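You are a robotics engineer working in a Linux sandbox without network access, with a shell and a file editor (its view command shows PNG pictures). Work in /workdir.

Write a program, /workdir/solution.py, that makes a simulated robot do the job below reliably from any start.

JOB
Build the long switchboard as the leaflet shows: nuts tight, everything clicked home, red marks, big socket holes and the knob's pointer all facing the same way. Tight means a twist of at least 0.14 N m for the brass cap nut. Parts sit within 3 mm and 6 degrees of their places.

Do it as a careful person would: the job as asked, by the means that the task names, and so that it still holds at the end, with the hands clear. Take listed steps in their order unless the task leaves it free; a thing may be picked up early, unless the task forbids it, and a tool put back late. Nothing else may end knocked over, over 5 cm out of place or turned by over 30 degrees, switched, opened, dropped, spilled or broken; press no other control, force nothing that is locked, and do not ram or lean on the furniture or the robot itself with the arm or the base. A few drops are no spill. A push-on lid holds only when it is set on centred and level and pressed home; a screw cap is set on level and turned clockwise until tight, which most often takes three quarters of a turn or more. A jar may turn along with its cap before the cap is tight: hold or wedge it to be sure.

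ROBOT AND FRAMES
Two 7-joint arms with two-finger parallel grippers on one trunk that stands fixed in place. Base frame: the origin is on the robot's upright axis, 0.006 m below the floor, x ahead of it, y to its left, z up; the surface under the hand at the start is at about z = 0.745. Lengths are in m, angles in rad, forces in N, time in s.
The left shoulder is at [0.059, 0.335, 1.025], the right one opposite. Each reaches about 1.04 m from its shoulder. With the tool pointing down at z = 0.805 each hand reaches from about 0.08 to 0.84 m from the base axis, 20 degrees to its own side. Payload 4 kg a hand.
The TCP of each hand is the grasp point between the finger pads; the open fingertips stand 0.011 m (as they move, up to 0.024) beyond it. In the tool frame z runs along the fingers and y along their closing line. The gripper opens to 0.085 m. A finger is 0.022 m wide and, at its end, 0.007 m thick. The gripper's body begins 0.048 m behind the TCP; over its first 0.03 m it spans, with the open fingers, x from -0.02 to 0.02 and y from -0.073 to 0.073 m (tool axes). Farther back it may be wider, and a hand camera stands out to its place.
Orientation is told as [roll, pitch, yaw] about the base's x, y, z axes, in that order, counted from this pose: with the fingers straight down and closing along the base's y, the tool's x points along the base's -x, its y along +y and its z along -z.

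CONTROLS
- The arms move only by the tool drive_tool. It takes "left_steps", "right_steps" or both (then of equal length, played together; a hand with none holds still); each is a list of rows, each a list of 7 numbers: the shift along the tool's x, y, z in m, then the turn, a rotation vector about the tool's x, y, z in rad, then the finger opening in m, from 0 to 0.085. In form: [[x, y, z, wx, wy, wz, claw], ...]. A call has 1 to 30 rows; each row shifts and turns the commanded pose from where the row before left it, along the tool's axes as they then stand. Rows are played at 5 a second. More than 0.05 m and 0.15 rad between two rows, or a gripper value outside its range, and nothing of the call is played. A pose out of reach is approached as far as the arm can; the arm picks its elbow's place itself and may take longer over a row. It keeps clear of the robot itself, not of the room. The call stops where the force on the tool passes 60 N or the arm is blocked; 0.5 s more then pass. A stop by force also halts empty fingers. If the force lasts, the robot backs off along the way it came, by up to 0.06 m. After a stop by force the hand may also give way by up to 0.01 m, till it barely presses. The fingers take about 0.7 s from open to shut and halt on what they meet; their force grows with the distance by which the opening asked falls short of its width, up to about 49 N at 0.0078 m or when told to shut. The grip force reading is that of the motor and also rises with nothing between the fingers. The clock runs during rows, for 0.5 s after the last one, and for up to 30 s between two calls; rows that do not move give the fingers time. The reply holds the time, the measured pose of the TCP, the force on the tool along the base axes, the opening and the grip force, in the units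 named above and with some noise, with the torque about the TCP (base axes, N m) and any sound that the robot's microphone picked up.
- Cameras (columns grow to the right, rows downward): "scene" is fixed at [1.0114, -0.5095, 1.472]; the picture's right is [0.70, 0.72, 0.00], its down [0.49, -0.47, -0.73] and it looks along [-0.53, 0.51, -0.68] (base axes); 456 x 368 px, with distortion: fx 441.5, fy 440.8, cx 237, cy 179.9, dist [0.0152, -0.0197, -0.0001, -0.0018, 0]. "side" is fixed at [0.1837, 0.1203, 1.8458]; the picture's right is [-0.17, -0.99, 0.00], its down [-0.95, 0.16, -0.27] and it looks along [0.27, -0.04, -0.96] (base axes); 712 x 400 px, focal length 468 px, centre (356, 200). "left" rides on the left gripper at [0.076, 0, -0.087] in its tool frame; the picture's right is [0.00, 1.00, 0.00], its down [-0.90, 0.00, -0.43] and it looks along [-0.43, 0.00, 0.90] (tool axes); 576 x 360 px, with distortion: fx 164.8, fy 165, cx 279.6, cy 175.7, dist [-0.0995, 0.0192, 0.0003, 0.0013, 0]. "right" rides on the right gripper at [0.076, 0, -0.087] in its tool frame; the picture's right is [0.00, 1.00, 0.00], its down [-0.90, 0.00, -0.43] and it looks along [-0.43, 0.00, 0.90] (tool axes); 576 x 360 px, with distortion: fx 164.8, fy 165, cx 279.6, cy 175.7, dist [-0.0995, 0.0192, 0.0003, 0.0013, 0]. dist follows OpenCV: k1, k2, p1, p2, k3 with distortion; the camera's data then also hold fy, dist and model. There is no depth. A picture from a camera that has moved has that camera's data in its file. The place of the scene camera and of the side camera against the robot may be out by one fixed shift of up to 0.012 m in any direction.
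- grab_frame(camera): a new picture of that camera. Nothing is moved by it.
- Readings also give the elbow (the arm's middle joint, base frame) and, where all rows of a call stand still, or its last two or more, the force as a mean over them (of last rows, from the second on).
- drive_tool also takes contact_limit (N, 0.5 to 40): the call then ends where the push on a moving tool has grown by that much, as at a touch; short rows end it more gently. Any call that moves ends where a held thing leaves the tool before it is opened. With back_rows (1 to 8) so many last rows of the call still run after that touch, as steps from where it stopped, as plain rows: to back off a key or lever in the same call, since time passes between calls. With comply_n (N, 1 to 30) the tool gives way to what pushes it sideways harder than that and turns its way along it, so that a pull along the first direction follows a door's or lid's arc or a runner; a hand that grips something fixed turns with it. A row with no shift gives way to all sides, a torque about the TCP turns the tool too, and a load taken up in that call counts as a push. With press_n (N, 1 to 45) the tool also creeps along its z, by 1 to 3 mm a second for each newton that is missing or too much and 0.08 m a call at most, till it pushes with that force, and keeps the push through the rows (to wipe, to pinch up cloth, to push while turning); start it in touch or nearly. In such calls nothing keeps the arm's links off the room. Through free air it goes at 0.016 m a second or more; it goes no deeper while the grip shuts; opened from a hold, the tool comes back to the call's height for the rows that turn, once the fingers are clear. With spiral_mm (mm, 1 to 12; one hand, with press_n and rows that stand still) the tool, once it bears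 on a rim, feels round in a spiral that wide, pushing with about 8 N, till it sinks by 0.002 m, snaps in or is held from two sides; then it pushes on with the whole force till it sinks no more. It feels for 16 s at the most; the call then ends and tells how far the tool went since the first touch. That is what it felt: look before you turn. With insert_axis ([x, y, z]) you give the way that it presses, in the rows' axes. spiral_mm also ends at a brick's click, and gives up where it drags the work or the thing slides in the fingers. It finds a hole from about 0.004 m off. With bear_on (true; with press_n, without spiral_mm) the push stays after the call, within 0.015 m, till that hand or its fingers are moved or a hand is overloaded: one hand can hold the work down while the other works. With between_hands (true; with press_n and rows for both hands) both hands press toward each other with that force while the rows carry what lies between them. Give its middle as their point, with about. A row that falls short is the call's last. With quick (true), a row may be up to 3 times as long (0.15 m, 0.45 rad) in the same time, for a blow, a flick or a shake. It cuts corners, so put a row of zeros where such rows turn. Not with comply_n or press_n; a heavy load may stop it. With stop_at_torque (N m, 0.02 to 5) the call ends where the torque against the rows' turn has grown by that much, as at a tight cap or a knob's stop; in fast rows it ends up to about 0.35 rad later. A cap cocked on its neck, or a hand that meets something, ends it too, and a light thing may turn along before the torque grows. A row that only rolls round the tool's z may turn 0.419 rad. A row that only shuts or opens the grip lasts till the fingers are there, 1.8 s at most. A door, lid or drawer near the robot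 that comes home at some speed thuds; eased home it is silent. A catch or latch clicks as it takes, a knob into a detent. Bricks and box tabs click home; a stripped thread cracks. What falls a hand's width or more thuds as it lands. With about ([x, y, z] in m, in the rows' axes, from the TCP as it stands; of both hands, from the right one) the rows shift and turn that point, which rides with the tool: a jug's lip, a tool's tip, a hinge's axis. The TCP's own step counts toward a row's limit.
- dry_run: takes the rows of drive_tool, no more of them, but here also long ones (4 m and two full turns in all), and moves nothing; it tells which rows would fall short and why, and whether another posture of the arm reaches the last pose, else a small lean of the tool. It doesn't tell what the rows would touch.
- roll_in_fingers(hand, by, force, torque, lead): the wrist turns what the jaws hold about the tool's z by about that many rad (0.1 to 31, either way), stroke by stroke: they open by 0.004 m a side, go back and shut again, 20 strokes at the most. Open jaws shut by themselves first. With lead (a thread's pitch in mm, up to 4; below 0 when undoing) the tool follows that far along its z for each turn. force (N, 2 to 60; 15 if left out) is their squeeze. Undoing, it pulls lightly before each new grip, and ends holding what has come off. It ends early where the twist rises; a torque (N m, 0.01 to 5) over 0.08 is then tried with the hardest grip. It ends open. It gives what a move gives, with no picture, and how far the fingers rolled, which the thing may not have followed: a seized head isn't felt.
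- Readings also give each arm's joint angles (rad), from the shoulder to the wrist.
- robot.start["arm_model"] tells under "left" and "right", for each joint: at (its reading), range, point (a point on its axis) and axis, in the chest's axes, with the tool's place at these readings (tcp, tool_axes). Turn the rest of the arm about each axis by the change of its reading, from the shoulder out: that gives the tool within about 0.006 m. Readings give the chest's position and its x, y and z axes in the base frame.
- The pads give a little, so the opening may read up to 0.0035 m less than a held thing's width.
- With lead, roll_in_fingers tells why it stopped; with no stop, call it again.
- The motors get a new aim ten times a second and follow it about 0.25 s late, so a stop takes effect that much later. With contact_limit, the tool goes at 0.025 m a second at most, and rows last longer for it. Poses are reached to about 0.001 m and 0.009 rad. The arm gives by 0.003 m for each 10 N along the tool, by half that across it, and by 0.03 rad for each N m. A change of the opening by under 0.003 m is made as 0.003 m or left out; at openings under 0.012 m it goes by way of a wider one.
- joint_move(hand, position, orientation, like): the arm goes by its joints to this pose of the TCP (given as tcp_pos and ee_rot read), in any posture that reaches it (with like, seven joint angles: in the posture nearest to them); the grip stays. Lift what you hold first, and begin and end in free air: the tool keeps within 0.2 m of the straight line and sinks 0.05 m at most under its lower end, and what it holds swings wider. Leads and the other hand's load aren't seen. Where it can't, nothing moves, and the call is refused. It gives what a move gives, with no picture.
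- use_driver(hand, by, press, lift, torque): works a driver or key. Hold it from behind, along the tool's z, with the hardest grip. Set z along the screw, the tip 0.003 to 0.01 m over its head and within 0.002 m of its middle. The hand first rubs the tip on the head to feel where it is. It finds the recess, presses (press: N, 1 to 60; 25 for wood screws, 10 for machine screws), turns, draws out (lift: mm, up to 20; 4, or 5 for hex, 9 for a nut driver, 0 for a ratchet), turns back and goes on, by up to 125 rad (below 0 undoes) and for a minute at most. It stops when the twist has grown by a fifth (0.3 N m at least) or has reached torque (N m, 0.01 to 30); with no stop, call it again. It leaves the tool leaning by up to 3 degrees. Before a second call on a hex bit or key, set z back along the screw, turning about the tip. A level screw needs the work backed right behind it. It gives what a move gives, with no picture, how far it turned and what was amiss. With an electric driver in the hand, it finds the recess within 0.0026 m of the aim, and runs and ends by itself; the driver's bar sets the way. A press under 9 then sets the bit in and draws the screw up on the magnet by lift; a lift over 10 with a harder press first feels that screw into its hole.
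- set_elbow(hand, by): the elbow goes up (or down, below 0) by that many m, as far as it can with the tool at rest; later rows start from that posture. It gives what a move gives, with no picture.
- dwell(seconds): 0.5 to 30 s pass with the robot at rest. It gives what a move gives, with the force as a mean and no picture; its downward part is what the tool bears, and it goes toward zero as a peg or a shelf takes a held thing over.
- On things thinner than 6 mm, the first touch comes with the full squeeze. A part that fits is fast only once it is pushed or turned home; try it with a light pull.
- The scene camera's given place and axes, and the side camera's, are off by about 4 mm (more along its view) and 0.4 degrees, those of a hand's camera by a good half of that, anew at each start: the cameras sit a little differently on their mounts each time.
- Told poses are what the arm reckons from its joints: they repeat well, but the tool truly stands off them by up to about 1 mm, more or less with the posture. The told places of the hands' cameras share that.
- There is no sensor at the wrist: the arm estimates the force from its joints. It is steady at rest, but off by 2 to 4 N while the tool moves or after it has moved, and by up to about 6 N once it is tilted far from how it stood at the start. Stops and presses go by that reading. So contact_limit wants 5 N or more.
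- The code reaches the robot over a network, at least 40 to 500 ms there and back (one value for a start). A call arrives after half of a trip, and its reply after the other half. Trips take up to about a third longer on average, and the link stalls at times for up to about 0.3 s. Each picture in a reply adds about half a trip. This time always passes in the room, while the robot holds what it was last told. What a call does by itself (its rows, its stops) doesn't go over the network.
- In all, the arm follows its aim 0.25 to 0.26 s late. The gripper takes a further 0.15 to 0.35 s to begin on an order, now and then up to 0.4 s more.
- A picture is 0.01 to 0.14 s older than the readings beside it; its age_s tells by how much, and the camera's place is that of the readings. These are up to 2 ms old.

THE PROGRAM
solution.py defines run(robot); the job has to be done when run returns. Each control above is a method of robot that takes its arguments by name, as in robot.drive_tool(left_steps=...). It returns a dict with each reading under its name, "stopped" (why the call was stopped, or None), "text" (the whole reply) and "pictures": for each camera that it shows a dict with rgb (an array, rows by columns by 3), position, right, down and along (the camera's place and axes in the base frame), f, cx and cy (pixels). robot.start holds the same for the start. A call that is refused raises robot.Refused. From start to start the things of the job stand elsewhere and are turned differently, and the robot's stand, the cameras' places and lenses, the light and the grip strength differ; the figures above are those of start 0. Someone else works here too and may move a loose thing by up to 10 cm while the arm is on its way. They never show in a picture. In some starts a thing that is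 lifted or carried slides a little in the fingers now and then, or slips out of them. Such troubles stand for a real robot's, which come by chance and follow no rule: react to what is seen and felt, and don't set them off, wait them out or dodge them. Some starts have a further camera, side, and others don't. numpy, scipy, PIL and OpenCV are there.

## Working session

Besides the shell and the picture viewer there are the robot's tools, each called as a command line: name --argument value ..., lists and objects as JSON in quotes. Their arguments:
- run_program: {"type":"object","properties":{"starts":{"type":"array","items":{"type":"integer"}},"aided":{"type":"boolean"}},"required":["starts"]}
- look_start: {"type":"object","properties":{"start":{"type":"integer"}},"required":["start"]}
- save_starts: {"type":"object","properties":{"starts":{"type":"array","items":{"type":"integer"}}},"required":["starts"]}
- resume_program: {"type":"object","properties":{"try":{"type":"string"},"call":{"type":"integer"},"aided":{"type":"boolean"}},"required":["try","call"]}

Start 0 reads:
time_s: 0.0
left_tcp_pos: [0.5161, 0.1722, 1.0233]
left_ee_rot: [-0.002, 0.0, 0.002]
left_ft_force: [0.0, 0.0, 0.0]
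left_torque: [0.0, 0.0, 0.0]
left_grip_width: 0.0851
left_grip_force: 0.1
left_joint angles: [-0.094, 0.529, -0.714, 1.356, 0.342, 1.379, 2.525]
left_elbow: [0.2671, 0.3557, 1.39]
right_tcp_pos: [0.4365, -0.1447, 1.0944]
right_ee_rot: [0.0, 0.0, 0.0]
right_ft_force: [0.0, 0.0, 0.0]
right_torque: [0.0, 0.0, 0.0]
right_grip_width: 0.0851
right_grip_force: 0.1
right_joint angles: [-0.035, 0.33, -0.703, 1.386, 0.211, 1.503, 2.485]
right_elbow: [0.1922, -0.341, 1.4239]
chest position: [-0.0, 0.0002, 1.0249]
chest axes: [[1.0, 0.0, 0.0], [0.0, 1.0, 0.0], [0.0, 0.0, 1.0]]
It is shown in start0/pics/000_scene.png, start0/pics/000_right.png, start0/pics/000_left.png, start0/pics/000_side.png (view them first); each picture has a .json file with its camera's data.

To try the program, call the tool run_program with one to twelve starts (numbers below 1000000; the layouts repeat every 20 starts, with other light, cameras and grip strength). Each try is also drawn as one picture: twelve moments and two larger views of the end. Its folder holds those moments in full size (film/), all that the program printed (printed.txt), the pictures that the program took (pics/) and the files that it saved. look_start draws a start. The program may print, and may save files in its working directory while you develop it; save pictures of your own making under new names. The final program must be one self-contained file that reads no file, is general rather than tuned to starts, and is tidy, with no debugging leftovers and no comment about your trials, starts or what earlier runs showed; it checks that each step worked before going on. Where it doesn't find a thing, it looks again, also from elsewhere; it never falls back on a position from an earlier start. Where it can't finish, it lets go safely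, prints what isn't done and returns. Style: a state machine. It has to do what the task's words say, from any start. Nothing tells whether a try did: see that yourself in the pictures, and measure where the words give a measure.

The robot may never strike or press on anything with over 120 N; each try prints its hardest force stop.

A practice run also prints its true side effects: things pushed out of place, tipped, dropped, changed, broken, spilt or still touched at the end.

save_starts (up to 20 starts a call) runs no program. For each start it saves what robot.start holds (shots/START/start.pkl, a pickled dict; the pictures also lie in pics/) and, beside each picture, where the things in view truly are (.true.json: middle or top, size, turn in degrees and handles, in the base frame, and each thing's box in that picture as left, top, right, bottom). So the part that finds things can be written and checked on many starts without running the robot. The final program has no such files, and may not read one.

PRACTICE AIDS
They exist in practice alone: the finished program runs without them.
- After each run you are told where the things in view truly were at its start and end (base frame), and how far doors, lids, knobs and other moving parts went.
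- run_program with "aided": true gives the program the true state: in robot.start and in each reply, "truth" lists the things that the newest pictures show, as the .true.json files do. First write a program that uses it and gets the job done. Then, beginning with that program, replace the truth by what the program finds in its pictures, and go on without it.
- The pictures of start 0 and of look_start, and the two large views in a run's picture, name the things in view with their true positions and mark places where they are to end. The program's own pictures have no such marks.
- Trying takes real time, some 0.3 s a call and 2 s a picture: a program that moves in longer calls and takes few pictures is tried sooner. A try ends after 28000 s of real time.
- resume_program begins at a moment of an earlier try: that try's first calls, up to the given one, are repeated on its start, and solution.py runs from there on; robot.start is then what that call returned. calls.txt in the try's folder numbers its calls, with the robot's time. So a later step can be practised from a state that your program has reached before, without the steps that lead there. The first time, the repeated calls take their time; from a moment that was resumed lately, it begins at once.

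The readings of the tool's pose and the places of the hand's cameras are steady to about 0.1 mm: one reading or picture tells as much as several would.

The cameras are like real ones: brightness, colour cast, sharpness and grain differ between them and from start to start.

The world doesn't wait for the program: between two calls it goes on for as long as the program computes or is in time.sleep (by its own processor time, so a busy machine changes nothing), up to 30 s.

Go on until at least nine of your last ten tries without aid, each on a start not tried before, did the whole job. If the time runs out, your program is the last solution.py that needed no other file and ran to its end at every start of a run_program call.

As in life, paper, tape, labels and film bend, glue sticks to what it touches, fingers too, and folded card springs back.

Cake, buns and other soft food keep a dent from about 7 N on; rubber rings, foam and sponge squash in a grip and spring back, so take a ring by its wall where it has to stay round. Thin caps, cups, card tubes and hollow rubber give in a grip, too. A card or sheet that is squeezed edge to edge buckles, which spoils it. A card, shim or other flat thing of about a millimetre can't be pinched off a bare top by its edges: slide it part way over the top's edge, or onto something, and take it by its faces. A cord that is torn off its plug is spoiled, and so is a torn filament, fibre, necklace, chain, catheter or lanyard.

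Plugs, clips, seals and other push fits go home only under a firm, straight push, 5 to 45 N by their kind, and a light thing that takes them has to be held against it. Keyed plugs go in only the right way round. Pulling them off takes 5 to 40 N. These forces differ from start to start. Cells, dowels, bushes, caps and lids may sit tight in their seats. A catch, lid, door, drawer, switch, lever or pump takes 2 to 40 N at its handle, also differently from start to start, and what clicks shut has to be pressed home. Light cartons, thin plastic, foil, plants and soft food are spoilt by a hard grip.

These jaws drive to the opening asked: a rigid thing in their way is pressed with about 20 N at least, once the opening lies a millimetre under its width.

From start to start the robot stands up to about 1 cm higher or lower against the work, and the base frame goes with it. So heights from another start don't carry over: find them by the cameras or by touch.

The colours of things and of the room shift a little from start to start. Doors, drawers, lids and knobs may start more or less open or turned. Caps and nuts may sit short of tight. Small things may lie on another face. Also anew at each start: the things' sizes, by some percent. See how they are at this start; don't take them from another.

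```bash
cd /workdir; ls -laR . | head -60; cat start0/pics/*.json | head -150; nproc; free -g
```

```text
.:
total 16
drwxr-xr-x  4 agent agent 4096 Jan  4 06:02 .
drwxr-xr-x 22 root  root  4096 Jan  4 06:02 ..
drwxr-xr-x  2 agent agent 4096 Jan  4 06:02 pics
drwxr-xr-x  3 agent agent 4096 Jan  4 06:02 start0

./pics:
total 8
drwxr-xr-x 2 agent agent 4096 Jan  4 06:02 .
drwxr-xr-x 4 agent agent 4096 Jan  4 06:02 ..

./start0:
total 12
drwxr-xr-x 3 agent agent 4096 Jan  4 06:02 .
drwxr-xr-x 4 agent agent 4096 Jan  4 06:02 ..
drwxr-xr-x 2 agent agent 4096 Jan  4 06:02 pics

./start0/pics:
total 1480
drwxr-xr-x 2 agent agent   4096 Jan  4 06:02 .
drwxr-xr-x 3 agent agent   4096 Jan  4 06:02 ..
-rw-r--r-- 1 agent agent    273 Jan  1  1970 000_left.json
-rw-r--r-- 1 agent agent 349116 Jan  1  1970 000_left.png
-rw-r--r-- 1 agent agent    274 Jan  1  1970 000_right.json
-rw-r--r-- 1 agent agent 342516 Jan  1  1970 000_right.png
-rw-r--r-- 1 agent agent    276 Jan  1  1970 000_scene.json
-rw-r--r-- 1 agent agent 310438 Jan  1  1970 000_scene.png
-rw-r--r-- 1 agent agent    197 Jan  1  1970 000_side.json
-rw-r--r-- 1 agent agent 482242 Jan  1  1970 000_side.png
{"position": [0.4418, 0.1732, 1.1104], "right": [-0.0018, 1.0, -0.0031], "down": [0.9023, 0.003, 0.4312], "along": [0.4312, -0.002, -0.9023], "f": 164.8, "cx": 279.6, "cy": 175.7, "fy": 165.0, "dist": [-0.0995, 0.0192, 0.0003, 0.0013, 0], "model": "radial", "age_s": 0.018}{"position": [0.3612, -0.1439, 1.1819], "right": [-0.0012, 1.0, -0.002], "down": [0.9028, 0.002, 0.4302], "along": [0.4302, -0.0012, -0.9028], "f": 164.8, "cx": 279.6, "cy": 175.7, "fy": 165.0, "dist": [-0.0995, 0.0192, 0.0003, 0.0013, 0], "model": "radial", "age_s": 0.039}{"position": [1.0114, -0.5095, 1.472], "right": [0.6953, 0.7187, 0.0], "down": [0.4887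, -0.4727, -0.7333], "along": [-0.527, 0.5098, -0.6799], "f": 441.5, "cx": 237.0, "cy": 179.9, "fy": 440.8, "dist": [0.0152, -0.0197, -0.0001, -0.0018, 0], "model": "radial", "age_s": 0.113}{"position": [0.1837, 0.1203, 1.8458], "right": [-0.1659, -0.9861, 0.0], "down": [-0.9496, 0.1598, -0.2696], "along": [0.2658, -0.0447, -0.963], "f": 467.7, "cx": 356.0, "cy": 200.0, "age_s": 0.08}2
               total        used        free      shared  buff/cache   available
Mem:               3           0           3           0           0           3
Swap:              0           0           0
```

View /workdir/start0/pics/000_scene.png

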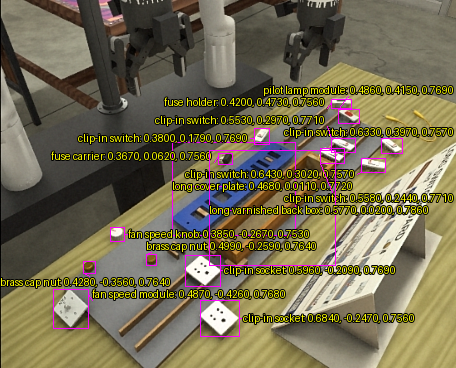

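View /workdir/start0/pics/000_right.png

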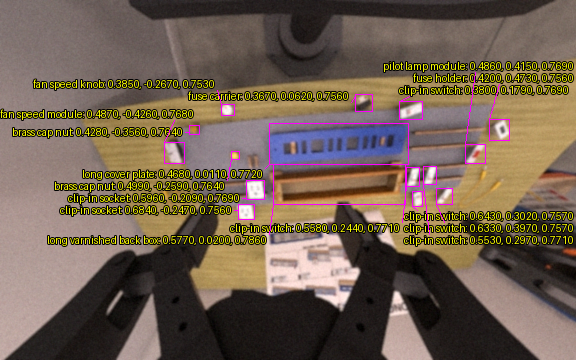

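View /workdir/start0/pics/000_left.png

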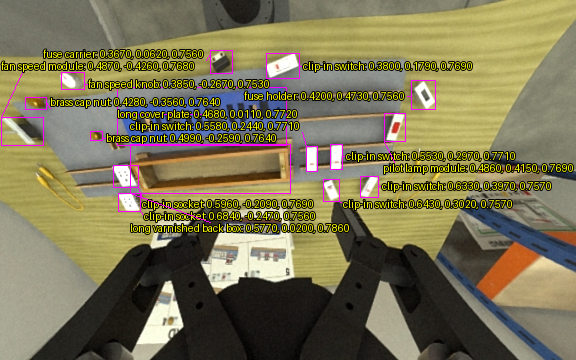

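View /workdir/start0/pics/000_side.png

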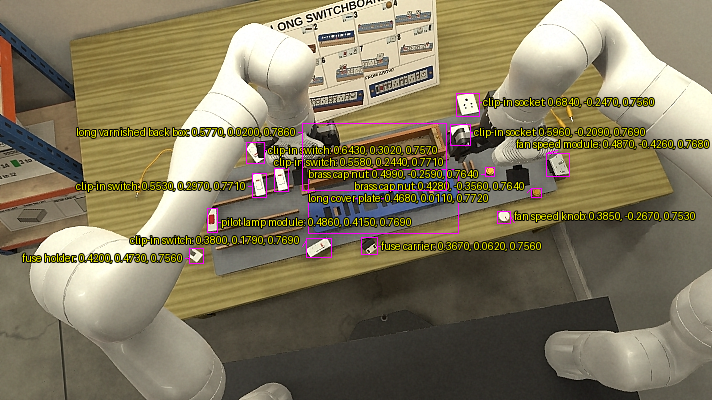

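save_starts --starts '[0,1,2,3,4,5,6,7,8,9,10,11,12,13,14,15,16,17,18,19]'

```text
shots/0: start.pkl, pics/000_scene.true.json, pics/000_right.true.json, pics/000_left.true.json, pics/000_side.true.json
shots/1: start.pkl, pics/000_scene.true.json, pics/000_right.true.json, pics/000_left.true.json, pics/000_side.true.json
shots/2: start.pkl, pics/000_scene.true.json, pics/000_right.true.json, pics/000_left.true.json, pics/000_side.true.json
shots/3: start.pkl, pics/000_scene.true.json, pics/000_right.true.json, pics/000_left.true.json, pics/000_side.true.json
shots/4: start.pkl, pics/000_scene.true.json, pics/000_right.true.json, pics/000_left.true.json, pics/000_side.true.json
shots/5: start.pkl, pics/000_scene.true.json, pics/000_right.true.json, pics/000_left.true.json, pics/000_side.true.json
shots/6: start.pkl, pics/000_scene.true.json, pics/000_right.true.json, pics/000_left.true.json, pics/000_side.true.json
shots/7: start.pkl, pics/000_scene.true.json, pics/000_right.true.json, pics/000_left.true.json, pics/000_side.true.json
shots/8: start.pkl, pics/000_scene.true.json, pics/000_right.true.json, pics/000_left.true.json, pics/000_side.true.json
shots/9: start.pkl, pics/000_scene.true.json, pics/000_right.true.json, pics/000_left.true.json, pics/000_side.true.json
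shots/10: start.pkl, pics/000_scene.true.json, pics/000_right.true.json, pics/000_left.true.json, pics/000_side.true.json
shots/11: start.pkl, pics/000_scene.true.json, pics/000_right.true.json, pics/000_left.true.json, pics/000_side.true.json
shots/12: start.pkl, pics/000_scene.true.json, pics/000_right.true.json, pics/000_left.true.json, pics/000_side.true.json
shots/13: start.pkl, pics/000_scene.true.json, pics/000_right.true.json, pics/000_left.true.json, pics/000_side.true.json
shots/14: start.pkl, pics/000_scene.true.json, pics/000_right.true.json, pics/000_left.true.json, pics/000_side.true.json
shots/15: start.pkl, pics/000_scene.true.json, pics/000_right.true.json, pics/000_left.true.json, pics/000_side.true.json
shots/16: start.pkl, pics/000_scene.true.json, pics/000_right.true.json, pics/000_left.true.json, pics/000_side.true.json
shots/17: start.pkl, pics/000_scene.true.json, pics/000_right.true.json, pics/000_left.true.json, pics/000_side.true.json
shots/18: start.pkl, pics/000_scene.true.json, pics/000_right.true.json, pics/000_left.true.json, pics/000_side.true.json
shots/19: start.pkl, pics/000_scene.true.json, pics/000_right.true.json, pics/000_left.true.json, pics/000_side.true.json
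```

```bash
cd /workdir; ls -R shots | head -40; python3 -c "import sys,cv2,scipy,numpy,PIL;print(sys.version,cv2.__version__,scipy.__version__,numpy.__version__)"; pip list 2>/dev/null
```

```text
shots:
0
1
10
11
12
13
14
15
16
17
18
19
2
3
4
5
6
7
8
9

shots/0:
pics
start.pkl

shots/0/pics:
000_left.json
000_left.png
000_left.true.json
000_right.json
000_right.png
000_right.true.json
000_scene.json
000_scene.png
000_scene.true.json
000_side.json
000_side.png
000_side.true.json

3.13.15 (main, Aug  5 2026, 12:25:43) [GCC 15.3.0] 4.12.0 1.16.1 2.3.5
```

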